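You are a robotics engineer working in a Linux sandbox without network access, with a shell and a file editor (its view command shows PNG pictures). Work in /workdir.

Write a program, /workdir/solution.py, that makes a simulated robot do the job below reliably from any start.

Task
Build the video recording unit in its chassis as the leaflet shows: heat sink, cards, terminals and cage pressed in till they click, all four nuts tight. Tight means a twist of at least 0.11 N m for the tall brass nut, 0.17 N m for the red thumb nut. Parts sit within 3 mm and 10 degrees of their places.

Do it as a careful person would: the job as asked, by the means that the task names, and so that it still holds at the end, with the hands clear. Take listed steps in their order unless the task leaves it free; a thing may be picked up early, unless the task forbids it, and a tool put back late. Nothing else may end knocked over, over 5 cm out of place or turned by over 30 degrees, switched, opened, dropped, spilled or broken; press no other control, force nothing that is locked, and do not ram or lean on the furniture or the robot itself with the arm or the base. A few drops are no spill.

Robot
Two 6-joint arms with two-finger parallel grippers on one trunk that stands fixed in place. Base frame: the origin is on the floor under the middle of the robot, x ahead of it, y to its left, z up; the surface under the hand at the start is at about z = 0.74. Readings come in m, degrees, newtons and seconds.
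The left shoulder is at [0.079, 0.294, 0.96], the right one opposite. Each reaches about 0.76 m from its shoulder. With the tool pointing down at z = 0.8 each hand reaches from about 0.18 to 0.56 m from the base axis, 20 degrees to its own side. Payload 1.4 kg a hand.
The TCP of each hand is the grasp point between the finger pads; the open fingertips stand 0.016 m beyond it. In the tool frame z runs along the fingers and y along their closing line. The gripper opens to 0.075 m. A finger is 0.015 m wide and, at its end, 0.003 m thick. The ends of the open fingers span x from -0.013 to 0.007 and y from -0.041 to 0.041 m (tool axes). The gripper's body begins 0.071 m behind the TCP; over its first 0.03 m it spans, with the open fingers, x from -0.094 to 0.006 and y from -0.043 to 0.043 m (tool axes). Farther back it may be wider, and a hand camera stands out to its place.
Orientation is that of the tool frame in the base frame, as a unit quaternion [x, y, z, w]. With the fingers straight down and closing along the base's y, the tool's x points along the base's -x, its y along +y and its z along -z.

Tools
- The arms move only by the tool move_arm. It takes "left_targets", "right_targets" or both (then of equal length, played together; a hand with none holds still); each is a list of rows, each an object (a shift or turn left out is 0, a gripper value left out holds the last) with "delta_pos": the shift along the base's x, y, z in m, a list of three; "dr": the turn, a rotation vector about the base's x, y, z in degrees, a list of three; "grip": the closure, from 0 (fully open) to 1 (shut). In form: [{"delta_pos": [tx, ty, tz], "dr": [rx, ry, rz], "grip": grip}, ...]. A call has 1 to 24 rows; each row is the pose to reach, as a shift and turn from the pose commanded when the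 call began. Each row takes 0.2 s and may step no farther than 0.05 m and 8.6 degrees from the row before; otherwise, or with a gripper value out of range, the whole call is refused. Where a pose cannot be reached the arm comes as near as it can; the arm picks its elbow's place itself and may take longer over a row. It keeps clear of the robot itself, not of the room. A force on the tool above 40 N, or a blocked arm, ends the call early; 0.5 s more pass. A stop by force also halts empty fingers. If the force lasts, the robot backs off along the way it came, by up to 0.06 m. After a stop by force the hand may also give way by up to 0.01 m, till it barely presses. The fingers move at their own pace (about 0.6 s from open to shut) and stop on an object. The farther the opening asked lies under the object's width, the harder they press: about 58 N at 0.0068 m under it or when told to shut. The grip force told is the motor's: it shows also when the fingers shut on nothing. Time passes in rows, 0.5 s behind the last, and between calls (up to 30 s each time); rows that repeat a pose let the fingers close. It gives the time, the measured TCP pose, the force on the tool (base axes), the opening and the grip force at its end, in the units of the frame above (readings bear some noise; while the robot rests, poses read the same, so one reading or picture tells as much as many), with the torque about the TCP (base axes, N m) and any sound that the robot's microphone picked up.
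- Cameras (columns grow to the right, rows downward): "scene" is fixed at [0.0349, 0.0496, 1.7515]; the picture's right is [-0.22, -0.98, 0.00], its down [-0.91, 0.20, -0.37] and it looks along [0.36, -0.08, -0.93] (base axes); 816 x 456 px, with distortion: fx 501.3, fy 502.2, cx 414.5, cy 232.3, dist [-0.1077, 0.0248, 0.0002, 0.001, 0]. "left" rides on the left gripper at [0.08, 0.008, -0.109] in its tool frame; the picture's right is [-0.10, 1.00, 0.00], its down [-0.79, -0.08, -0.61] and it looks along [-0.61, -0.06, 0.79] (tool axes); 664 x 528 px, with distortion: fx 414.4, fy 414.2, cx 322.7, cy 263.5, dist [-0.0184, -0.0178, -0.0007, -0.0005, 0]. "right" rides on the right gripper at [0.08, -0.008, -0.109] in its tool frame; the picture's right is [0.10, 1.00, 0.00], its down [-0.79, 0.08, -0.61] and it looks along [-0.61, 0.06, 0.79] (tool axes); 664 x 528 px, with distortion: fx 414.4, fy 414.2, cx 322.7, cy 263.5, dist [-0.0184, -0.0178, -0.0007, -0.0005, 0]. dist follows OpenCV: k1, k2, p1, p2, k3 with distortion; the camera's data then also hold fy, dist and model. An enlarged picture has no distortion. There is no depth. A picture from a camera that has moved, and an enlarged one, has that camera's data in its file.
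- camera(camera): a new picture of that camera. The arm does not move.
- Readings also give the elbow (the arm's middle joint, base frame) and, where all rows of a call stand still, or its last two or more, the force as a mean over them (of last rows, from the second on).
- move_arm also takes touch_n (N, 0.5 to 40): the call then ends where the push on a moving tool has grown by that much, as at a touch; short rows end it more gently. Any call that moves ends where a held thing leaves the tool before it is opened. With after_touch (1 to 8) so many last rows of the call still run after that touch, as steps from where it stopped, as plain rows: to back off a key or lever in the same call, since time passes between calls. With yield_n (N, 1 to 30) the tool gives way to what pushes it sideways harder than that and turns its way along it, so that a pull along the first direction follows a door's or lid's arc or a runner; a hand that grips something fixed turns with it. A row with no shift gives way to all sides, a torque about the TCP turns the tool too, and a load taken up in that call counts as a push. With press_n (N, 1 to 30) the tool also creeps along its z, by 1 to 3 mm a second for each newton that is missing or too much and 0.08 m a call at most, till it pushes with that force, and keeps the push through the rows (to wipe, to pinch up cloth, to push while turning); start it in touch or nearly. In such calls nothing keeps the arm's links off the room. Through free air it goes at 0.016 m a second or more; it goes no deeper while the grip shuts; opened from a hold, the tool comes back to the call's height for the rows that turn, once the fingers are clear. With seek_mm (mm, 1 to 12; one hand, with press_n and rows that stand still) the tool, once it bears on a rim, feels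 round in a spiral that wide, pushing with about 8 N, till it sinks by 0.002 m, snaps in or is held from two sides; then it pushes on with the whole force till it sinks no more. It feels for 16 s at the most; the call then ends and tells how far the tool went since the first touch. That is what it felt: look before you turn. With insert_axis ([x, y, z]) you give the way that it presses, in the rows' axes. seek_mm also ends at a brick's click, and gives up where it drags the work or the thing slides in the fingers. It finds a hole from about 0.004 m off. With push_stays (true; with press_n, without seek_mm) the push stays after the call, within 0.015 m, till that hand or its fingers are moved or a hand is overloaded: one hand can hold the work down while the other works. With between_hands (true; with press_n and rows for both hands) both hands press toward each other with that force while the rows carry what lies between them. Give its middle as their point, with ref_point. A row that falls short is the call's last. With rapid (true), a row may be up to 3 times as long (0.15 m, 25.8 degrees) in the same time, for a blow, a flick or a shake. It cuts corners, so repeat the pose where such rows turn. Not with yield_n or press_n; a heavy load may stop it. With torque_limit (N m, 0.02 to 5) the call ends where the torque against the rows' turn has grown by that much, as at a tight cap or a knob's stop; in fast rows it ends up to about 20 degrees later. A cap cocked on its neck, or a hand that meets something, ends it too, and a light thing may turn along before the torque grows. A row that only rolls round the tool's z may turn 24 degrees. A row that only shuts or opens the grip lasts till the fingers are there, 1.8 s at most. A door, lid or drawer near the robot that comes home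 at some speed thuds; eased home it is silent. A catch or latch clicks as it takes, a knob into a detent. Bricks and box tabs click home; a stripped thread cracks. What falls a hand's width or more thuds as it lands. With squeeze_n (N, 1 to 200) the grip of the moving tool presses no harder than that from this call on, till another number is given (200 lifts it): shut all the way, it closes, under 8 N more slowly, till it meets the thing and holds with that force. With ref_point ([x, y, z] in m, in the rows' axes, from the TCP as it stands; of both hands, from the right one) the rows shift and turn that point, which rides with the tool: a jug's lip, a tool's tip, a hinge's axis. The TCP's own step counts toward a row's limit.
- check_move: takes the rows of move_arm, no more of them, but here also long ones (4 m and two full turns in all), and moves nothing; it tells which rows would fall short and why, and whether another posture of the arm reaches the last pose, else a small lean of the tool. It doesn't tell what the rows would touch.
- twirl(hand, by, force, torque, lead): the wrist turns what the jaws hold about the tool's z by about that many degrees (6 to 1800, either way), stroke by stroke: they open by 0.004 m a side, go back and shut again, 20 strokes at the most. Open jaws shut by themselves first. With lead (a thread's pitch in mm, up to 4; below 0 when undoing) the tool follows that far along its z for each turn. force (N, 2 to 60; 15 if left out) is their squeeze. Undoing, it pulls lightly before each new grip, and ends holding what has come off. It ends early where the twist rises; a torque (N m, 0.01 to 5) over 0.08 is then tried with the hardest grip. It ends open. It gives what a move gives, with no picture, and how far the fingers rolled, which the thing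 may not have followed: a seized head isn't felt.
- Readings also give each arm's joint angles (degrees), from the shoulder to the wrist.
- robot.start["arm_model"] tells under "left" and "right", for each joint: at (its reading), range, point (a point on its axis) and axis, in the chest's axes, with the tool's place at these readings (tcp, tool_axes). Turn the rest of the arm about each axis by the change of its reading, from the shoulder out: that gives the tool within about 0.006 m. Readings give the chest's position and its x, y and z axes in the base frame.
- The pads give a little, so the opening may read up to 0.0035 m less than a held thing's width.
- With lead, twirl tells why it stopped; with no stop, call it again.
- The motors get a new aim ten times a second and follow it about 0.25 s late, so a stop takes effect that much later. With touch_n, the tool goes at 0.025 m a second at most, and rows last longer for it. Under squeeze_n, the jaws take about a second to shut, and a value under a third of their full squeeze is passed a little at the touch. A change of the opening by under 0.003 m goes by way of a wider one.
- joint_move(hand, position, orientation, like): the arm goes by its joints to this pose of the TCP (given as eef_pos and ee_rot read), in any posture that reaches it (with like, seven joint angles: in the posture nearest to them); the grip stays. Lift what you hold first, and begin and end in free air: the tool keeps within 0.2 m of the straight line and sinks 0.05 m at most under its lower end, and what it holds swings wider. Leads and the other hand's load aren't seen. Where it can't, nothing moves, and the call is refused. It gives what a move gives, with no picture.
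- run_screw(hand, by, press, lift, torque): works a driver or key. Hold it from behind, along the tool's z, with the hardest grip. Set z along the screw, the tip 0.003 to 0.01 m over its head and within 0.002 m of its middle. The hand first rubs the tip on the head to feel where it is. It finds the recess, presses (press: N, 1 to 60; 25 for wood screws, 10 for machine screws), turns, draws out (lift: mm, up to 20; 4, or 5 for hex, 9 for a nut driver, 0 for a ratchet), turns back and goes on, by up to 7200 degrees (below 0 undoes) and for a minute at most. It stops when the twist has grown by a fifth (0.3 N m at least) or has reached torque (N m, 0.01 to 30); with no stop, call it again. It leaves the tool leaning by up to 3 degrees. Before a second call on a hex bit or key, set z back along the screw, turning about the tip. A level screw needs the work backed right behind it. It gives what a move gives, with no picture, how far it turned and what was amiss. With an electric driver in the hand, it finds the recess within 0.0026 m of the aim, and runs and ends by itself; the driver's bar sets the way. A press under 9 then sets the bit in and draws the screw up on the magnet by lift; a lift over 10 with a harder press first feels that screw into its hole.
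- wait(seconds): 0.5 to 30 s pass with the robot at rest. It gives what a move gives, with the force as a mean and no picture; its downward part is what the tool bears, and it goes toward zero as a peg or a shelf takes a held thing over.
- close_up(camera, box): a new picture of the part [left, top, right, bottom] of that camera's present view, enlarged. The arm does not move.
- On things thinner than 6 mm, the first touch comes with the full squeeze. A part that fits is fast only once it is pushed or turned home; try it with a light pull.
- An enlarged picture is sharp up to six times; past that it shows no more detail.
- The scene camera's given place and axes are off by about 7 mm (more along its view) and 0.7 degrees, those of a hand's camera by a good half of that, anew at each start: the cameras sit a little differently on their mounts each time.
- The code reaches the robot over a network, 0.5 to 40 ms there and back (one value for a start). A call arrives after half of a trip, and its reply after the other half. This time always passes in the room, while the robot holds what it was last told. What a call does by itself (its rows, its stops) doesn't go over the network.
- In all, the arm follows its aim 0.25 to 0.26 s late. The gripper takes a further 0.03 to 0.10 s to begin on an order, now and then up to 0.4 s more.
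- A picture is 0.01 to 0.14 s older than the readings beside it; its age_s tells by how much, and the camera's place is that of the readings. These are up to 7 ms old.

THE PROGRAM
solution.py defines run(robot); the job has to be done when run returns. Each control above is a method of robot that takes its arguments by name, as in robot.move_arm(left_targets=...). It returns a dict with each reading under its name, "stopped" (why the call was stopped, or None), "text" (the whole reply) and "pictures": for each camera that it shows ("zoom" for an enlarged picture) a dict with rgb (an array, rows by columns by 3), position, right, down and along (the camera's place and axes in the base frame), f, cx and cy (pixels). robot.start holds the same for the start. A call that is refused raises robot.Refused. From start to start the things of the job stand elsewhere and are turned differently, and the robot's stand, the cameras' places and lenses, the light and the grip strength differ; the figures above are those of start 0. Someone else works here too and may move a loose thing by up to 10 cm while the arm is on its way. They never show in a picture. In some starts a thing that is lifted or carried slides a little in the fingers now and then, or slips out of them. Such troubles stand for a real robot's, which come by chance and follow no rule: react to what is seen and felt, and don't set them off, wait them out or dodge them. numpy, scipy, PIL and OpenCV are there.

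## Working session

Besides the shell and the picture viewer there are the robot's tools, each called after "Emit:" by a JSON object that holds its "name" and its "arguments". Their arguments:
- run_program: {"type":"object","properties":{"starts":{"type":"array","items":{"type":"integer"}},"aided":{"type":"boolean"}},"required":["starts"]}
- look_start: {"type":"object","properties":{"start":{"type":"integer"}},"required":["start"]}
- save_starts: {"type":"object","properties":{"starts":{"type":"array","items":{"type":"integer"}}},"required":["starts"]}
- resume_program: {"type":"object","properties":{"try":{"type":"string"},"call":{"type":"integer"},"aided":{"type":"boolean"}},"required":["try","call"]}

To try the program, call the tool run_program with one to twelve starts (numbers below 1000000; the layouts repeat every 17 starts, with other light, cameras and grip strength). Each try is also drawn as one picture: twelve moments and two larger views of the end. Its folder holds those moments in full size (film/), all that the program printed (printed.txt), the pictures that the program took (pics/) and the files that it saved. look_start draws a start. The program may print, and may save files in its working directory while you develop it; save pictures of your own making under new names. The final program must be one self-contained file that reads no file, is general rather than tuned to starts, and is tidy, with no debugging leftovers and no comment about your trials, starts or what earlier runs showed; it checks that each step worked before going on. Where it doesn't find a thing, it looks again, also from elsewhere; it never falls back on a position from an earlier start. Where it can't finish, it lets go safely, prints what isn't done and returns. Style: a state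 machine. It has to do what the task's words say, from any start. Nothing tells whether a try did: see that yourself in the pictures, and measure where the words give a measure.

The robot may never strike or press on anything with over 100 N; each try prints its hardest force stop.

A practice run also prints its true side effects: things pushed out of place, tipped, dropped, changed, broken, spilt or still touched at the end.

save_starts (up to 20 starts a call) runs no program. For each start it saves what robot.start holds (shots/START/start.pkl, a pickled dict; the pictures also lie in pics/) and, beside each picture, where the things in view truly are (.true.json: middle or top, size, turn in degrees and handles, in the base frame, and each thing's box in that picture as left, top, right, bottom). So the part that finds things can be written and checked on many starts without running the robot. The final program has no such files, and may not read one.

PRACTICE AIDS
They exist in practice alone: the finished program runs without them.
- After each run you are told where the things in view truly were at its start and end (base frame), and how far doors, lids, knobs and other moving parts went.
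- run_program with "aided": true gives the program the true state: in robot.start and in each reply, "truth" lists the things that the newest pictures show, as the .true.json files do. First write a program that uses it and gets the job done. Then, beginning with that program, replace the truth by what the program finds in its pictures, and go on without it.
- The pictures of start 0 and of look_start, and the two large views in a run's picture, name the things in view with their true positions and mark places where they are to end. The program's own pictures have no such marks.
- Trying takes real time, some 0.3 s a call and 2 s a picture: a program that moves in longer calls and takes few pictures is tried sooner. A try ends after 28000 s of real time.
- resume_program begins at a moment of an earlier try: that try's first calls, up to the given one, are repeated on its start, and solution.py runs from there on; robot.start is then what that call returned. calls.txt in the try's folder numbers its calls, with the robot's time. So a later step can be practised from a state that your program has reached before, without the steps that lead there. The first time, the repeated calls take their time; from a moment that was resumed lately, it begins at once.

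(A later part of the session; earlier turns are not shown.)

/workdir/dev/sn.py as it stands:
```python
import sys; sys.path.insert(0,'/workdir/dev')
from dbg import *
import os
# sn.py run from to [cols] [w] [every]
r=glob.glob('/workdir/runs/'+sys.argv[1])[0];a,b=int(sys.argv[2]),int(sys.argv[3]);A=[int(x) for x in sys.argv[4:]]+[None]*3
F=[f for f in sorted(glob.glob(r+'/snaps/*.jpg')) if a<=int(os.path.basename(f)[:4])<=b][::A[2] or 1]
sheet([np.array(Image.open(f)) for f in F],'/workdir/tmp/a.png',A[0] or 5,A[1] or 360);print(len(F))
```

```bash
cd /workdir && sed -n 140,279p src/j_bench.py; grep -n "def judged" -A32 src/i_search.py; grep -n "SYMMETRIES =" -B3 -A8 src/*.py | cut -d- -f3- | cut -c1-170; python dev/sn.py 025_start9 609 678 5 320 1 | tail -1; ls runs/025_start9/snaps | awk -F_ '$1>=609 && $1<=678' | tr '\n' ' '
```

```text
        if score and len(arm.whites) < 5:
            plain = ~silhouettes(view, [*arm.cover(), (FIXTURES, HERE), *self.solid_things()])
            plain = (on_field(view, plain, 0) > 0.99) & (ground(FIELD) == 0)
            if plain.sum() > 1500:
                arm.whites.append(np.median(shades(on_field(view, view.rgb, 0)[plain]), 0))
        return views[-1], score

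    def solid_things(self):
        return [(CHASSIS, HERE), (SURROUNDINGS, HERE), (TRUNK_SEEN, self.trunk)] + [(thing.model, thing.T) for thing in self.things]

    def base(self, place, radius, but=None):
        """The height of what a part at this place would lie on, if that is not the mat or the table."""
        heights = self.relief(but).height(ring(place, 0.5 * radius))
        return float(np.median(heights)) if np.median(heights) > 2 else TABLE_Z

    def identify(self, arm, view, kind, place, known=None, base=TABLE_Z):
        """The best fit of a part near a place."""
        model = MODELS[kind]
        covers = arm.cover() + self.covers(view.T[:3, 3], place, 1.5 * model.radius, known)
        if known and known.located:
            found = judged(model, fit(model, [view], known.T, trust(1.5, 2), blurs_for(model)[1:], covers), view, covers, arm.white)
        else:
            found = recognise(kind, view, place, covers, arm.white, known and known.T, base)
        snap(f"{kind} {found.score:.2f} c{found.colour:.2f} s{found.shown:.2f}", view, [(model, found.T)], covers)  #d
        return found

    def triangulate(self, thing, views, whites):
        """The best fit of a part to two pictures from different sides, at whatever height it lies."""
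        model, starts = thing.model, [thing.T]
        covers = [self.covers(view.T[:3, 3], thing.middle, 1.5 * model.radius, thing) for view in views]
        for k, view in enumerate(views):
            T = recognise(thing.kind, view, thing.middle, covers[k], whites[k], None, self.base(thing.middle, model.radius, thing)).T
            way = unit(apply(T, model.middle) - view.T[:3, 3])
            poses = [shifted(T, d * way) for d in np.arange(-21, 22, 1.5)]
            starts += [T for _, T in slide(model, views[1 - k], poses, 1.2, 0.6, covers[1 - k])[:1]]
        fits = [fit(model, views, T, trust(8, 10), blurs_for(model), covers[0] + covers[1]) for T in starts]
        best = max(fits, key=lambda found: found.score + 0.03 * (found is fits[0]))
        for k, view in enumerate(views):  #d
            snap(f"two views {best.score:.2f}", view, [(model, best.T)], covers[k])  #d
        return max((judged(model, copy.copy(best), *each) for each in zip(views, covers, whites)), key=lambda found: found.colour)

    def rummage(self, arm, view, kind, near):
        """Seeks a lost part on top of the unit, the holders and the other parts. Tells whether it was found."""
        radius = MODELS[kind].radius
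        alike = [thing for thing in self.things if thing.kind == kind]
        taken = silhouettes(view, [*arm.cover(), (OFF_TABLE, HERE), (SURROUNDINGS, HERE), (TRUNK_SEEN, self.trunk)]
                            + [(thing.model, thing.T) for thing in alike])
        level = max(self.base(near, 60), 0)
        places = leads(kind, view, colour_odds(view.smooth(), arm.white), ~taken, level, 1.0)
        for place in sorted(places, key=lambda place: np.linalg.norm((place - near)[:2]))[:24]:
            if in_picture(arm, arm.T[None], around(place, 0.5 * radius)).mean() > 0.6:
                base = self.base(place, radius)
                found = self.identify(arm, arm.picture(around(place, 1.5 * radius + 6)), kind, place, base=base)
                thing = Thing(kind, found.T, view.T[:3, 3], True)
                debug(f"  rummage {kind} at {place.round()}: {found.score:.2f} c{found.colour:.2f} s{found.shown:.2f}")  #d
                if convincing(found) and not self.refuted(thing) and not any(overlap(thing, other) for other in alike):
                    self.things.append(thing)
                    return True
        return False

    def refuted(self, thing):
        """Whether a closer look has shown twice that such a part does not lie there."""
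        return sum(kind == thing.kind and np.linalg.norm(place - thing.middle) < 10 for kind, place in self.misses) > 1

    def examine(self, arm, view):
        """Follows up the leads to missing parts in a picture, and notes what the picture has covered."""
        odds, zooms, open_leads = colour_odds(view.smooth(), arm.white), [], []
        taken = silhouettes(view, [*arm.cover(), (OFF_TABLE, HERE), *self.solid_things()])
        for kind in SIGNS:
            radius = MODELS[kind].radius
            for place in leads(kind, view, odds, ~taken)[:self.missing(kind) + 1] if self.missing(kind) > 0 else ():
                if self.missing(kind) == 0 or np.linalg.norm(place - view.T[:3, 3]) > 480 + radius:
                    continue
                if not in_picture(arm, arm.T[None], around(place, 0.5 * radius)).mean() > 0.6:
                    open_leads.append(place)
                    continue
                if not any(np.linalg.norm(place - spot) < 0.4 * size and 1 <= size / radius < 1.6 for spot, size, _ in zooms[-1:]):
                    zooms.append((place, radius, arm.picture(around(place, 1.5 * radius + 6))))
                found = self.identify(arm, zooms[-1][2], kind, place)
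                debug(f"  lead {kind} at {place.round()}: {found.score:.2f} c{found.colour:.2f} s{found.shown:.2f}")  #d
                if convincing(found) and self.admit(Thing(kind, found.T, view.T[:3, 3])):
                    taken |= silhouettes(view, [(MODELS[kind], found.T)])
                elif found.score > 0.5 and found.colour > 0.3:
                    open_leads.append(place)
        seen = self.in_sight(arm, arm.T[None])[0].astype(float)
        for place in open_leads:
            seen[np.linalg.norm(CELLS_SEARCHED - place, axis=1) < 25] = -1
        self.looks.append((view.T[:3, 3], seen))

    def admit(self, thing):
        """Takes a newly found part in, unless it is only a piece of a larger one."""
        if self.refuted(thing) or any(overlap(thing, other) for other in self.things if other.model.radius >= thing.model.radius):
            return False
        self.things = [other for other in self.things if other.seated or other.model.radius > thing.model.radius
                       or not overlap(other, thing)] + [thing]
        return True

    def in_sight(self, arm, poses):
        """For each tool pose: which cells the hand's camera sees from near and from above."""
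        eyes, cells = (poses @ arm.mount)[:, :3, 3], CELLS_SEARCHED + 6 * Z
        way = eyes[:, None] - cells
        distance = np.linalg.norm(way, axis=2)
        seen = in_picture(arm, poses, cells) & (distance < 470) & (way[..., 2] > 0.62 * distance)
        relief = self.relief()
        for eye, row in zip(eyes, seen):
            row[row] = relief.shows(eye, cells[row])
        return seen

    def best_vantage(self, arm, interest, rng):
        """The tool pose that shows most of the interesting cells from a new side, and how much that is."""
        interest = interest * (self.relief().height(CELLS_SEARCHED) < 16) + 1e-9
        for _, seen in self.looks:
            interest = interest * np.choose((seen + 1).astype(int), (2, 1, 0.12))
        interest = np.minimum(interest, 6)
        targets = CELLS_SEARCHED[rng.choice(len(interest), 700, p=interest / interest.sum())]
        poses = vantages(arm, targets, (240, 400), rng, 48)[:110]
        poses = poses[self.fog().room(poses, arm.shell()) > TRANSIT_ROOM]
        poses = poses[apply(inv(self.trunk), (poses @ arm.mount)[:, :3, 3])[:, 0] > 170]
        if not len(poses):
            return None, 0.0
        worth = self.in_sight(arm, poses) * interest
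        eyes = (poses @ arm.mount)[:, :3, 3]
        for eye, seen in self.looks:
            alike = np.exp(-np.linalg.norm(eyes - eye, axis=1) ** 2 / 110 ** 2)
            worth *= 1 - 0.9 * np.outer(alike, seen != 0)
        gain = worth.sum(1) / (1 + np.abs(arm.readings(poses) - arm.q).max(1) / 300)
        return poses[gain.argmax()], gain.max()

    def side_vantage(self, arm, place, radius, eyes, rng):
        """The tool pose that best shows a place from another side than the eyes did, and how good it is."""
        poses = vantages(arm, np.tile(place, (700, 1)), (180 + radius, 270 + 1.5 * radius), rng, 45)[:120]
        poses = poses[self.fog().room(poses, arm.shell()) > TRANSIT_ROOM]
        if not len(poses):
            return None, 0.0
        points, relief = around(place, 0.7 * radius), self.relief()
        worth = in_picture(arm, poses, points).mean(1) ** 2
        for k, eye in enumerate((poses @ arm.mount)[:, :3, 3]):
            worth[k] *= (0.1 + relief.shows(eye, points + 0.3 * radius * Z).mean()) * unit(eye - place)[2]
            worth[k] *= min([angle(eye - place, other - place) for other in eyes] + [45])
        return poses[worth.argmax()], worth.max()
144:def judged(model, found, view, covers, white):
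145-    """Adds to a fit how well the colours agree, which share of the part shows, and a merit to compare fits by."""
146-    found.colour, area, found.shown = colour_match(model, found.T, view, covers, white)
147-    length = found.count * model.step / model.radius * max(len(model.edges()[0]) / 750, 1)
148-    found.merit = CELLS * (found.score - 0.3) * length + COLOUR_WEIGHT * CELLS ** 2 * found.colour * area
149-    return found
150-
151-
152-def blurs_for(model):
153-    return tuple(np.geomspace(model.radius / CELLS, max(0.22, model.radius / 150), 5))
154-
155-
156-def refined(kind, view, T, covers, white, base):
157-    """Fits a part that lies loose, square on the ground if the picture allows that."""
158-    model, eye = MODELS[kind], view.T[:3, 3]
159-    blurs = blurs_for(model)
160-    T = lowered(model, T, apply(T, model.middle) - eye, base)
161-    found = fit(model, [view], T, trust((10, 10, 3), 15), blurs, covers, most=250)
162-    square, lean = levelled(kind, found.T)
163-    if lean < 25:
164-        square = lowered(model, square, apply(square, model.middle) - eye, base)
165-        prior = trust((5, 5, 3 if base > 0 else 0.5), (0.4, 0.4, 10))
166-        square = fit(model, [view], square, prior, blurs[2 * (lean < 4):], covers, most=250)
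167-        found = square if square.score > found.score - 0.03 else found
168-    return judged(model, found, view, covers, white)
169-
170-
171-def right_way_round(view, T, covers):
172-    """The lid's pose or the same turned by half, whichever has the holes where the picture shows them."""
173-    def holes(T):
174-        p, t = along(MODELS["lid"].marks, 0.7)
175-        pixels, normals = image_normals(view, apply(T, p), t @ T[:3, :3].T)
176-        shown = ~hidden(view, pixels, covers, np.linalg.norm(apply(T, p[0]) - view.T[:3, 3]) - 30)

CELLS, SHIFTS, FINE, SPINS = 10, 8, 4, 24
HALF_TURN = [np.eye(3), spin(180 * Z)]
src/i_search.py:6:SYMMETRIES = {"heat sink": HALF_TURN, "power card": HALF_TURN, "memory card": HALF_TURN, "filter": HALF_TURN,
              "terminal": HALF_TURN, "cage": HALF_TURN, "disk": HALF_TURN, "coin cell": HALF_TURN,
              "fan": [R @ spin(a * X) for R in HALF_TURN for a in (0, 90, 180, 270)]}
ROUND = {"brass nut": Z, "red nut": Z, "coin cell": Y}
ALWAYS_UPRIGHT = ("board", "lid")


def facing(direction):
    """A rotation whose z axis is the given direction."""
16
0609_079.jpg 0616_080.jpg 0616_081.jpg 0619_082.jpg 0626_083.jpg 0630_084.jpg 0635_085.jpg 0641_086.jpg 0645_087.jpg 0652_088.jpg 0657_089.jpg 0662_090.jpg 0669_091.jpg 0672_092.jpg 0675_093.jpg 0678_094.jpg 
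```

View /workdir/tmp/a.png

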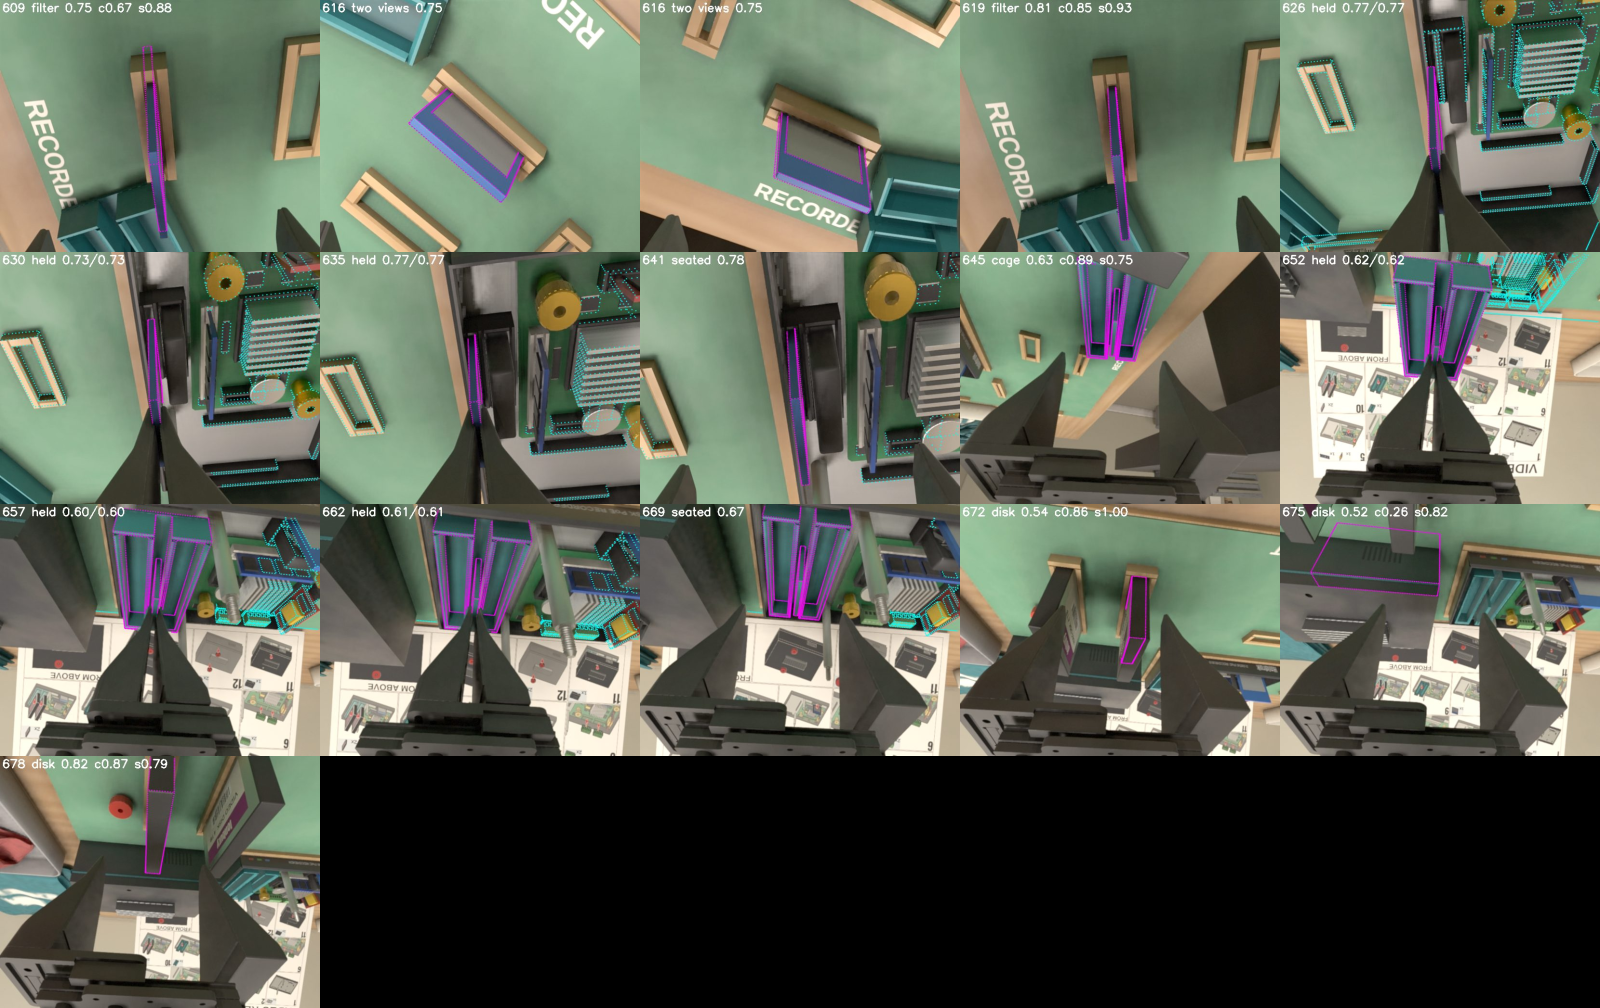

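```bash
cd /workdir && sed -n 176,204p src/i_search.py; sed -n 12,62p src/i_search.py; sed -n 135,330p src/k_plan.py
```

```text
        shown = ~hidden(view, pixels, covers, np.linalg.norm(apply(T, p[0]) - view.T[:3, 3]) - 30)
        shade = shades(view.rgb).mean(2)
        contrasts = []
        for ring_ in np.split(np.arange(len(p)), 2):
            if shown[ring_].all():
                (u, v), r = pixels[ring_].mean(0).round().astype(int), int(np.ptp(pixels[ring_], axis=0).max()) + 1
                around = shade[max(v - r, 0):v + r + 1, max(u - r, 0):u + r + 1]
                contrasts.append(np.abs(cv2.blur(around, (r // 3 + 1,) * 2) - np.median(around)).max())
        return min(contrasts, default=0.2)

    return max((T, T @ pose(R=HALF_TURN[1])), key=holes)


def convincing(found):
    return found.score > 0.64 and found.colour > 0.05 and found.shown > 0.55 and found.score + 0.3 * found.colour > 0.8


def recognise(kind, view, place, covers, white, known=None, base=TABLE_Z):
    """The best fit of a part near a place. A known pose that still fits is only refined."""
    fits = [] if known is None else [refined(kind, view, known, covers, white, base)]
    if fits and fits[0].score > 0.7 and fits[0].colour > 0.05:
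        return fits[0]
    fits += [refined(kind, view, T, covers, white, base) for T in rough_poses(kind, view, place, covers, white, 7)]
    best = max(fits, key=lambda found: found.merit)
    if kind == "lid" and (known is None or gap(best.T, known)[0] > 8 or gap(best.T, known)[1] % 175 > 10):
        best.T = right_way_round(view, best.T, covers)
    elif kind == "lid" and gap(best.T, known)[1] > 90:
        best.T = best.T @ pose(R=HALF_TURN[1])
    return best

def facing(direction):
    """A rotation whose z axis is the given direction."""
    return spin(swing(Z, direction))


def sight_lines(kind):
    """Directions from which a part looks different (its own frame)."""
    if kind in ROUND:
        return [spin(a * X) @ Z for a in range(0, 181, 12)]
    k = np.arange(170) + 0.5
    z = 1 - 2 * k / len(k)
    lines = np.c_[np.sqrt(1 - z * z)[:, None] * np.c_[np.cos(2.39996 * k), np.sin(2.39996 * k)], z]
    merit = np.array([lines @ R.T @ (0.3, 0.5, 0.8) for R in SYMMETRIES.get(kind, HALF_TURN[:1])])
    return lines[(merit[0] > merit.max(0) - 0.12) & ((z > 0.2) | (kind not in ALWAYS_UPRIGHT))]


@functools.lru_cache(3)
def templates(kind):
    """Rotations of a part relative to a camera, and for each the edges and colours that it shows, cell by cell."""
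    model, side = MODELS[kind], 2 * CELLS + 3
    cell, distance = model.radius / CELLS, max(280, 4 * model.radius)
    grid = np.array([(u, v, 0) for u in np.arange(-CELLS, CELLS, 0.7) for v in np.arange(-CELLS, CELLS, 0.7)])
    rotations, blocks = [], []
    turns = np.array([spin(a * Z) for a in np.arange(SPINS) * 360 / SPINS])
    for line in sight_lines(kind):
        R, eye = facing(-line), model.middle + distance * line
        p, t = model.outline(eye)
        keep = ~model.hides(eye, p)
        p, t = (p[keep] - model.middle) @ R, t[keep] @ R
        names = model.colours_seen(eye, model.middle + cell * grid @ R.T)
        places = np.vstack([p * distance / (distance + p[:, 2:]) / cell, grid[names != ""]])
        weights = np.r_[np.hypot(t[:, 0], t[:, 1]) * model.step / cell, np.full(len(places) - len(p), 0.49)]
        normals = np.arctan2(t[:, 0], -t[:, 1]) / np.pi + 2 * np.arange(SPINS)[:, None] / SPINS
        planes = np.c_[np.round(normals * DIRECTIONS).astype(int) % DIRECTIONS,
                       np.tile([DIRECTIONS + COLOURS.index(n) for n in names[names != ""]], (SPINS, 1))]
        u, v = np.clip(np.round(places @ turns[:, :2].transpose(0, 2, 1)).astype(int) + CELLS + 1, 0, side - 1).T
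        rows = np.broadcast_to(np.arange(SPINS)[:, None], planes.shape)
        block_ = sparse.csr_matrix((np.tile(weights, SPINS).astype(np.float32),
                                    (rows.ravel(), ((planes * side + v.T) * side + u.T).ravel())),
                                   (SPINS, (DIRECTIONS + len(COLOURS)) * side * side))
        block_.data = np.minimum(block_.data, np.where(block_.indices < DIRECTIONS * side * side, 1, 2)).astype(np.float32)
        blocks.append(block_)
        rotations.append(turns @ R.T)
    return np.vstack(rotations), sparse.vstack(blocks).tocsr()


def hidden(view, pixels, covers, depth):
    """Which pixels are outside the picture or show one of the covers nearer than depth."""
    eye, ends = view.T[:3, 3], view.T[:3, 3] + depth * view.rays(pixels)
    result = ~view.inside(pixels, 0)
            row[some] = posture_cost(arm, T @ grips.poses[some]) + rough[grips.group[some]] + more
            if lift:
                row[some] += np.clip(1 - arm.reach(shifted(T, lift * Z) @ grips.poses[some]), 0, 12)
        self.cost, self.sure = self.base.copy(), ~np.isfinite(self.base)
        self.measure(*np.nonzero(~self.sure), True)

    def measure(self, k, i, rough=False):
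        for width in np.unique(self.grips.width[i]):
            some = (self.grips.width[i] == width) & ~self.sure[k, i]
            a, b = k[some], i[some]
            room = self.relief.room(self.poses[a] @ self.grips.poses[b], self.grips.shell(self.arm.side, width + 2 * self.gap, rough))
            self.cost[a, b] = self.base[a, b] + room_cost(room)
            self.sure[a, b] = not rough


class InHand:
    """Stands for the site where a part was taken: only the grip nearest to the one that holds it is open."""

    def __init__(self, arm, grips):
        self.grips, self.poses = grips, [HERE]
        self.cost = np.full((1, len(grips.cost)), np.inf)
        self.sure = np.ones(self.cost.shape, bool)
        if arm.load:
            tools = np.array([inv(T) for T in twins(arm.load.kind, arm.load.T)])[:, None, :3]
            apart = (((tools - grips.poses[:, :3]) * (30, 30, 30, 1)) ** 2).sum((2, 3))
            self.cost[0, apart.min(0).argmin()] = 0

    def measure(self, k, i):
        pass


def cheapest(sites, extra=0.0, bound=np.inf):
    """The cheapest grip that serves at all the sites: its cost, its number and the part's pose at each site."""
    for batch in range(20, 400, 10):
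        total = sites[0].grips.cost + extra + sum(site.cost.min(0) for site in sites)
        best = np.argsort(total)[:batch]
        best = best[total[best] < bound]
        choices = [site.cost[:, best].argmin(0) for site in sites]
        sure = np.all([site.sure[k, best] for site, k in zip(sites, choices)], 0)
        if not len(best):
            break
        n = sure.argmax()
        if sure[n] and total[best[n]] < total[best[0]] + 0.3:
            return total[best[n]], best[n], [site.poses[k[n]] for site, k in zip(sites, choices)]
        for site, k in zip(sites, choices):
            site.measure(k, best)
    return np.inf, None, None


def on_ground(model, R):
    """The pose with that orientation in which the part touches z = 0 with its middle over the origin."""
    return pose(-(R @ model.middle) * (1, 1, 0) - (model.corners @ R[2]).min() * Z, R)


class Rest:
    """One way of putting a part down, and the places (frames on the ground) where there is room for it."""

    def __init__(self, kind, relief, rng, up=None, holder=None):
        model, R = MODELS[kind], np.eye(3) if holder else spin(swing(up, Z))
        self.model, self.holder, self.T = model, holder, on_ground(model, R)
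        angles = np.array([(0, 0, 0)] + [a * axis for axis in (X, Y) for a in (-6, -3, 3, 6)], float)
        angles = angles[:1] if model.radius > 45 else angles * (0.7 if holder else 1)
        self.leans = np.array([on_ground(model, spin(a) @ R) for a in angles])
        self.leans[:, :2, 3] *= not holder
        self.lean_costs = (np.linalg.norm(angles, axis=1) / (3 if holder else 5)) ** 2
        if holder:
            self.places = np.array([pose((*HOLDERS[holder][0], 0), R) for R in HALF_TURN])
            if (relief.height(self.places[:1, :3, 3]) > 1).any():
                self.places = self.places[:0]
            return
        corners = apply(self.T, model.corners)
        foot = np.array([(x, y, 0) for x, y in itertools.product(
            *(np.linspace(a, b, int((b - a) / 9) + 2) for a, b in zip(corners.min(0)[:2], corners.max(0)[:2])))])
        if kind == "lid":
            foot = foot[(np.abs(foot) == np.abs(foot).max(0))[:, :2].any(1)]
        count = int(np.interp(model.radius, (40, 70, 130), (4000, 12000, 60000)))
        places = np.tile(HERE, (count, 1, 1))
        places[:, :3, :3] = Rotation.from_rotvec(np.outer(rng.integers(0, 24, count) * 15, Z), degrees=True).as_matrix()
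        places[:, :2, 3] = rng.uniform((TABLE_FRONT + 25, -335), (90, 390), (count, 2))
        places[:, 2, 3] = ground(places[:, :3, 3])
        for points in (foot[[0, -1]], foot[::7], foot):
            points = points @ places[:, :3, :3].transpose(0, 2, 1) + places[:, None, :3, 3]
            edge = np.min([ground(points + 9 * d) for d in (X, -X, Y, -Y)], 0)
            flat = (relief.height(points, 5) < points[..., 2] + 0.5) & (edge == points[..., 2]) & (points[..., 0] > TABLE_FRONT + 15)
            places = places[flat.all(1)]
        self.places = places[:450]

    def ground_costs(self, grips):
        """For each grip: what the ground and the part itself make it cost to take the part up, and to put it down."""
        costs = []
        for T in self.leans:
            tools, cost = T @ grips.poses, np.full(len(grips.cost), np.inf)
            for width in np.unique(grips.width):
                some = (grips.width == width) & (np.abs(tools[:, 2, 1]) < 0.02) & (tools[:, 2, 2] < -0.3)
                shell = grips.shell("left", width, True)
                cost[some] = room_cost((tools[some, 2, :3] @ shell[:, :3].T - shell[:, 3]).min(1) + tools[some, 2, 3])
            costs.append(cost)
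        up, relief = np.full(len(grips.cost), np.inf), Relief([(self.model, self.T)], alone=True)
        for width, rough in itertools.product(np.unique(grips.width), (True, False)):
            some = (grips.width == width) & np.isfinite(costs[0] if rough else up)
            up[some] = room_cost(relief.room(self.T @ grips.poses[some], grips.shell("left", width + 2 * grips.pick_gap, rough)))
        return up, np.min(costs + self.lean_costs[:, None], 0)

    def place_costs(self, arm, relief, grips, useful):
        """Rough costs for each place and each useful group of grips."""
        costs = np.full((len(self.places), len(grips.first)), np.inf)
        tools = self.places[:, None] @ self.T @ grips.poses[grips.first[useful]]
        some = posture_cost(arm, tools)
        free = np.isfinite(some)
        tools = tools[free]
        tools[:, 2, 3] += 6
        some[free] += np.where(relief.room(tools, hand_shell(arm.side, 30, True)[::5]) > 0, 0, np.inf)
        costs[:, useful] = some
        return costs


class Move:
    """An arm takes a part at start, with the tool at pick, and holds it with the tool at grip (both in the part's
    frame). It carries the part to end: its seat, a holder or the ground. Let go there, the part comes to rest."""

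    def __init__(self, side, grips, number, thing, start, end, onto, rest):
        self.side, self.grip, self.width = side, grips.poses[number], grips.width[number]
        self.start, self.end, self.onto, self.rest = like(thing.kind, thing.T, start), end, onto, rest
        self.pick = inv(self.start) @ start @ self.grip


def rests_of(kind, before, relief, rng):
    """The ways to put a part down. The holder that it stood in before is none of them."""
    rests = [Rest(kind, relief, rng, up=up) for up in RESTS[kind]]
    rests += [Rest(kind, before, rng, holder=name) for name in STANDS.get(kind, ())]
    return [rest for rest in rests if len(rest.places)]


def plan(bench, arms, thing, seat, prices, rng):
    """The next move that brings a part toward its seat. prices: extra costs for each arm, a regrasp and a direct move."""
    least, move = plan_with(grips_of(thing.kind), bench, arms, thing, seat, prices, rng)
    if least > 20:
        cost, other = plan_with(grips_of(thing.kind, True), bench, arms, thing, seat, prices, rng)
        if cost + 7 < least:
            return cost + 7, other
    return least, move


def plan_with(grips, bench, arms, thing, goal, prices, rng):
    relief, loose = bench.relief(thing), grips.bold and thing.kind[-3:] != "nut"
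    starts, askew = slack(twins(thing.kind, thing.T), thing.middle, (4, 8, 12)[:3 if thing.kind == "lid" else loose] * grips.bold)
    goals, awry = slack(twins(thing.kind, pose(goal.place)), goal.place, (3,) * loose,
                        (0, min(goal.depth - 2.5, 6))[:1 + (loose and not goal.fastening)])
    pick = {side: Site(arm, bench.relief(), grips, starts, grips.pick_gap, extra=prices[side] + askew)
            if thing in bench.things else InHand(arm, grips) for side, arm in arms.items()}
    seat = {side: Site(arm, relief, grips, goals, grips.release_gap, extra=awry, lift=goal.headroom) for side, arm in arms.items()}
    least, move = np.inf, None
    for side in arms:
        cost, number, poses = cheapest([pick[side], seat[side]], prices["direct"], least)
        if cost < least:
            least, move = cost, Move(side, grips, number, thing, *poses, "seat", pose(goal.place))
    debug(f"  direct {least:.1f}; pick", [round(cheapest([s])[0], 1) for s in pick.values()], "seat", [round(cheapest([s])[0], 1) for s in seat.values()])  #d
    step = prices["regrasp"]
    if least < step + 3:
        return least, move
    rests = rests_of(thing.kind, bench.relief(), relief, rng)
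    grounds = [rest.ground_costs(grips) for rest in rests]
    tables = [{side: rest.place_costs(arm, relief, grips, np.isfinite(grips.least(down))) for side, arm in arms.items()}
              for rest, (_, down) in zip(rests, grounds)]

    def over_places(table, costs):
        return np.min([(table[side] + grips.least(grips.cost + costs[side])).min(1) for side in arms], 0)

    onward = {side: np.full(len(grips.cost), np.inf) for side in arms}
    for again in range(3):
        ahead = [over_places(table, {side: up + np.minimum(seat[side].cost.min(0), onward[side]) for side in arms})
                 for table, (up, _) in zip(tables, grounds)]
        for side in arms if again < 2 and rests else ():
            onward[side] = step + prices["delay"] + np.min([down + (table[side] + value[:, None]).min(0)[grips.group]
                                              for table, value, (_, down) in zip(tables, ahead, grounds)], 0)
    offers = sorted((total, n, j) for n, (table, value, (_, down)) in enumerate(zip(tables, ahead, grounds))
                    for j, total in enumerate(step + value + over_places(table, {s: down + pick[s].cost.min(0) for s in arms})))
    good = 0
    for total, n, j in offers[:70]:
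        if total > least - 0.5 or good >= 12:
            break
        rest, (up, down) = rests[n], grounds[n]
        place, first, then = rest.places[j], (np.inf, None), np.inf
        for side, arm in arms.items():
            site = Site(arm, relief, grips, place @ rest.leans, grips.pick_gap, np.isfinite(down + pick[side].cost.min(0)), rest.lean_costs)
            cost, number, poses = cheapest([pick[side], site], bound=min(first[0], least - step))
            if cost < first[0]:
                first = cost, Move(side, grips, number, thing, *poses, rest.holder or "ground", place @ rest.T)
        for side, arm in arms.items() if first[1] else ():
            site = Site(arm, relief, grips, (place @ rest.T)[None], grips.pick_gap, np.isfinite(up), 0.5 * (side != first[1].side))
            then = min(then, cheapest([site, seat[side]], up, then)[0])
            then = min(then, cheapest([site], up + onward[side], then)[0])
        good += np.isfinite(then)
        if first[0] + step + then < least:
            least, move = first[0] + step + then, first[1]
    return least, move
```

```bash
cd /workdir && awk '$1>=1168' runs/025_start3/debug.txt | grep -v -e direct -e search | sed 's/  */ /g' | cut -c1-130; python dev/sn.py 025_start3 1176 1227 4 400
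```

```text
1168 1997.1 !! move_arm stopped in row 11 (left hand): the held thing left the tool; the commanded pose is now the measured one
1168 1997.1 TROUBLE in turn_nut: the arm was stopped at the nut
1169 1999.1 settle [ 5.1 -3.4 1.4] 1.2
1170 2000.0 settle [ 2.6 -2.6 1.1] 0.7
1173 2001.5 true [53.0, -23.2, 92.0] yaw -67.0 tilt 0 [85.0, 99.0]
1173 2001.5 register 0.90 n149 shift 1.0 miss [-0.2 -1.3 1. 0.2 0.1 0.1] 
1173 2001.5 seated 0.83 c0.85 s0.87 n247 off [-0.1 -0.2 0.7 -0.4 -1. 0. ]
1173 2001.5 GIVE UP red nut
1174 2003.8 settle [ 2.6 -2.1 2.1] 1.0
1175 2004.5 == red nut [-53. -24.5 86. ]
1178 2009.9 true [53.0, -23.2, 92.0] yaw -67.0 tilt 0 [85.0, 99.0]
1178 2009.9 register 0.72 n158 shift 1.1 miss [ 0.6 -0.2 -1. -0.1 0.3 -0.1] 
1181 2012.5 true [53.0, -23.2, 92.0] yaw -67.0 tilt 0 [85.0, 99.0]
1181 2012.5 register 0.83 n95 shift 1.1 miss [ 0.4 -1. 0.2 -0.1 0.2 0.1] 
1181 2012.5 located 0.78 c0.91 s0.95 at [ 53.1 -23.6 84.6] up [0.01 0.02 1. ]
1181 2012.5 plan 1.5 left w24 lean 2>3 onto seat [ 53. -24. 92.] > [-53. -24. 86.]
1184 2018.1 true [53.0, -23.2, 92.0] yaw -67.0 tilt 0 [85.0, 99.0]
1184 2018.1 register 0.84 n98 shift 1.1 miss [-1. -0.8 -2. 0.7 -0. 0.1] 
1184 2018.1 seen 0.86 c0.92 s0.85 moved 1.2 0.4
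1185 2019.5 settle [ 1.6 -1.9 4.5] 0.5
1186 2020.5 settle [ 1.2 -0.4 0.8] 0.2
1188 2022.9 at grip: miss [ 0.4 -0.9 1. ] 0.2 force [-1.9 1.4 0.3]
1189 2024.0 closed: width 22.7 of 24.0 squeeze 49.1 miss [ 0.1 -0.8 0.9]
1190 2025.4 settle [ 0.2 -1.7 20. ] 1.4
1191 2026.7 settle [ 0.4 -1.9 18.5] 1.8
1194 2030.5 true [-54.0, -37.2, 117.0] yaw -140.0 tilt 10 [107.0, 127.0]
1194 2030.5 register 0.20 n107 shift 1.0 miss [ 0.2 -0.6 0.4 0. 0.3 0.3] 
1194 2030.5 held 0.81/0.81 n159 from anchor [ 1.6 0.6 1.8 2.6 0.6 -0.2] 
1195 2032.7 settle [-4.9 14.5 -2.9] 3.9
1196 2033.8 settle [-1.8 12.8 -3.6] 3.3
1198 2033.8 true [-51.0, -40.2, 111.0] yaw -140.0 tilt 7 [101.0, 120.0]
1198 2033.8 register 0.22 n102 shift 1.0 miss [-0.1 -2. -0.5 -0.5 0.2 0.1] 
1198 2033.8 held 0.81/0.83 n159 from anchor [ 1.7 0.5 1.9 2.3 -0. 0.3] 
1199 2036.0 settle [-1.2 10.7 -4.1] 2.7
1200 2037.1 settle [-1.3 9.9 -3.4] 2.3
1202 2037.1 true [-52.0, -39.2, 111.0] yaw -140.0 tilt 8 [102.0, 121.0]
1202 2037.1 register 0.15 n99 shift 1.0 miss [-1.1 -0.3 0.8 -0.3 -0.1 0.1] 
1202 2037.1 held 0.79/0.81 n160 from anchor [1.6 0.6 2. 2.8 0.2 0.3] 
1203 2040.5 lowered to 3.5: [ 0.3 -9.6 18.8 -2.2 -0.9 0. ] 
1204 2041.2 push 2: off [-0. -9.6 14.8] turn [-2.2 -1.3 -0.1] F [-2.1 -5.6 -2.6] w 23.1 
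1206 2041.2 true [-53.0, -39.2, 111.0] yaw -140.0 tilt 7 [101.0, 120.0]
1206 2041.2 register 0.15 n100 shift 1.0 miss [-1.5 -0.5 1.2 -0.5 -0.2 0.6] 
1206 2041.2 held 0.80/0.82 n160 from anchor [1.6 0.6 2. 2.9 0.7 0.2] 
1206 2041.2 seen at [-0.2 -9.6 18.3 -2.4 -0.7 0. ]
1207 2046.2 wiggle: off [-0.6 -8.7 0.4] turn [-1.7 -0.6 -0.1] 
1208 2047.0 push 2: off [ -0.1 -11.7 11.1] turn [-1.9 -1. -0.1] F [ 6. -13.3 0.5] w 23.2 
1210 2047.0 true [-54.0, -41.2, 107.0] yaw -140.0 tilt 6 [98.0, 116.0]
1210 2047.0 register 0.20 n91 shift 1.0 miss [-0.5 -0.2 1.2 -0.5 0.1 0.4] 
1210 2047.0 held 0.81/0.82 n160 from anchor [1.4 0.5 1.7 2.4 1.1 0.2] 
1210 2047.0 seen at [ -0.1 -11.7 14.8 -1.4 -0.6 0. ]
1210 2047.0 TROUBLE in lower: the red nut does not go in
1211 2048.9 settle [ 1.7 -6.1 7.1] 1.9
1212 2050.0 settle [ 0.5 -6.2 4.9] 1.9
1215 2051.0 true [-55.0, -31.2, 117.0] yaw -140.0 tilt 11 [107.0, 127.0]
1215 2051.0 register 0.16 n97 shift 1.0 miss [-0.5 -0.5 -0.5 -0.3 -0.2 -0.2] 
1215 2051.0 held 0.60/0.63 n174 from anchor [ 2. 1.1 2.1 1.2 1.9 -0.2] 
1216 2052.7 settle [ 2.7 -0.4 -11.1] 0.3
1217 2053.8 settle [ 2.5 -0.3 -10.4] 0.3
1219 2053.8 true [-55.0, -29.2, 118.0] yaw -140.0 tilt 12 [108.0, 128.0]
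1219 2053.8 register 0.13 n113 shift 1.0 miss [ 0.7 -0.1 -0.3 -0.2 -0.1 0.1] 
1219 2053.8 held 0.59/0.61 n173 from anchor [2.1 1. 1.9 0.6 2.5 0.1] 
1220 2056.0 settle [ 3.4 -1.3 -10.9] 0.1
1221 2057.1 settle [ 3.1 -0.2 -9. ] 0.2
1223 2057.1 true [-56.0, -29.2, 118.0] yaw -140.0 tilt 11 [108.0, 128.0]
1223 2057.1 register 0.19 n105 shift 1.0 miss [-0.8 -0.4 0.1 -0.2 -0.3 0.3] 
1223 2057.1 held 0.61/0.63 n172 from anchor [1.9 1. 1.9 0.7 2.4 0.1] 
1224 2060.8 lowered to 3.5: [ 1.1 -14.1 8.4 -2.6 -1.2 0. ] 
1225 2061.5 push 2: off [ -0. -14. 4.5] turn [-2.6 -1.3 -0.1] F [-1.8 -7.7 0.2] w 22.6 
1227 2061.5 true [-52.0, -43.2, 102.0] yaw -140.0 tilt 4 [94.0, 110.0]
1227 2061.5 register 0.13 n81 shift 1.0 miss [ 0.1 -1.4 0.1 -0.4 -0.3 0.2] 
1227 2061.5 held 0.82/0.83 n155 from anchor [1.1 0.2 0.9 0.1 4. 0.1] 
1227 2061.5 seen at [ 1.7 -14.7 8.9 -2. 0.3 -0. ]
12
```

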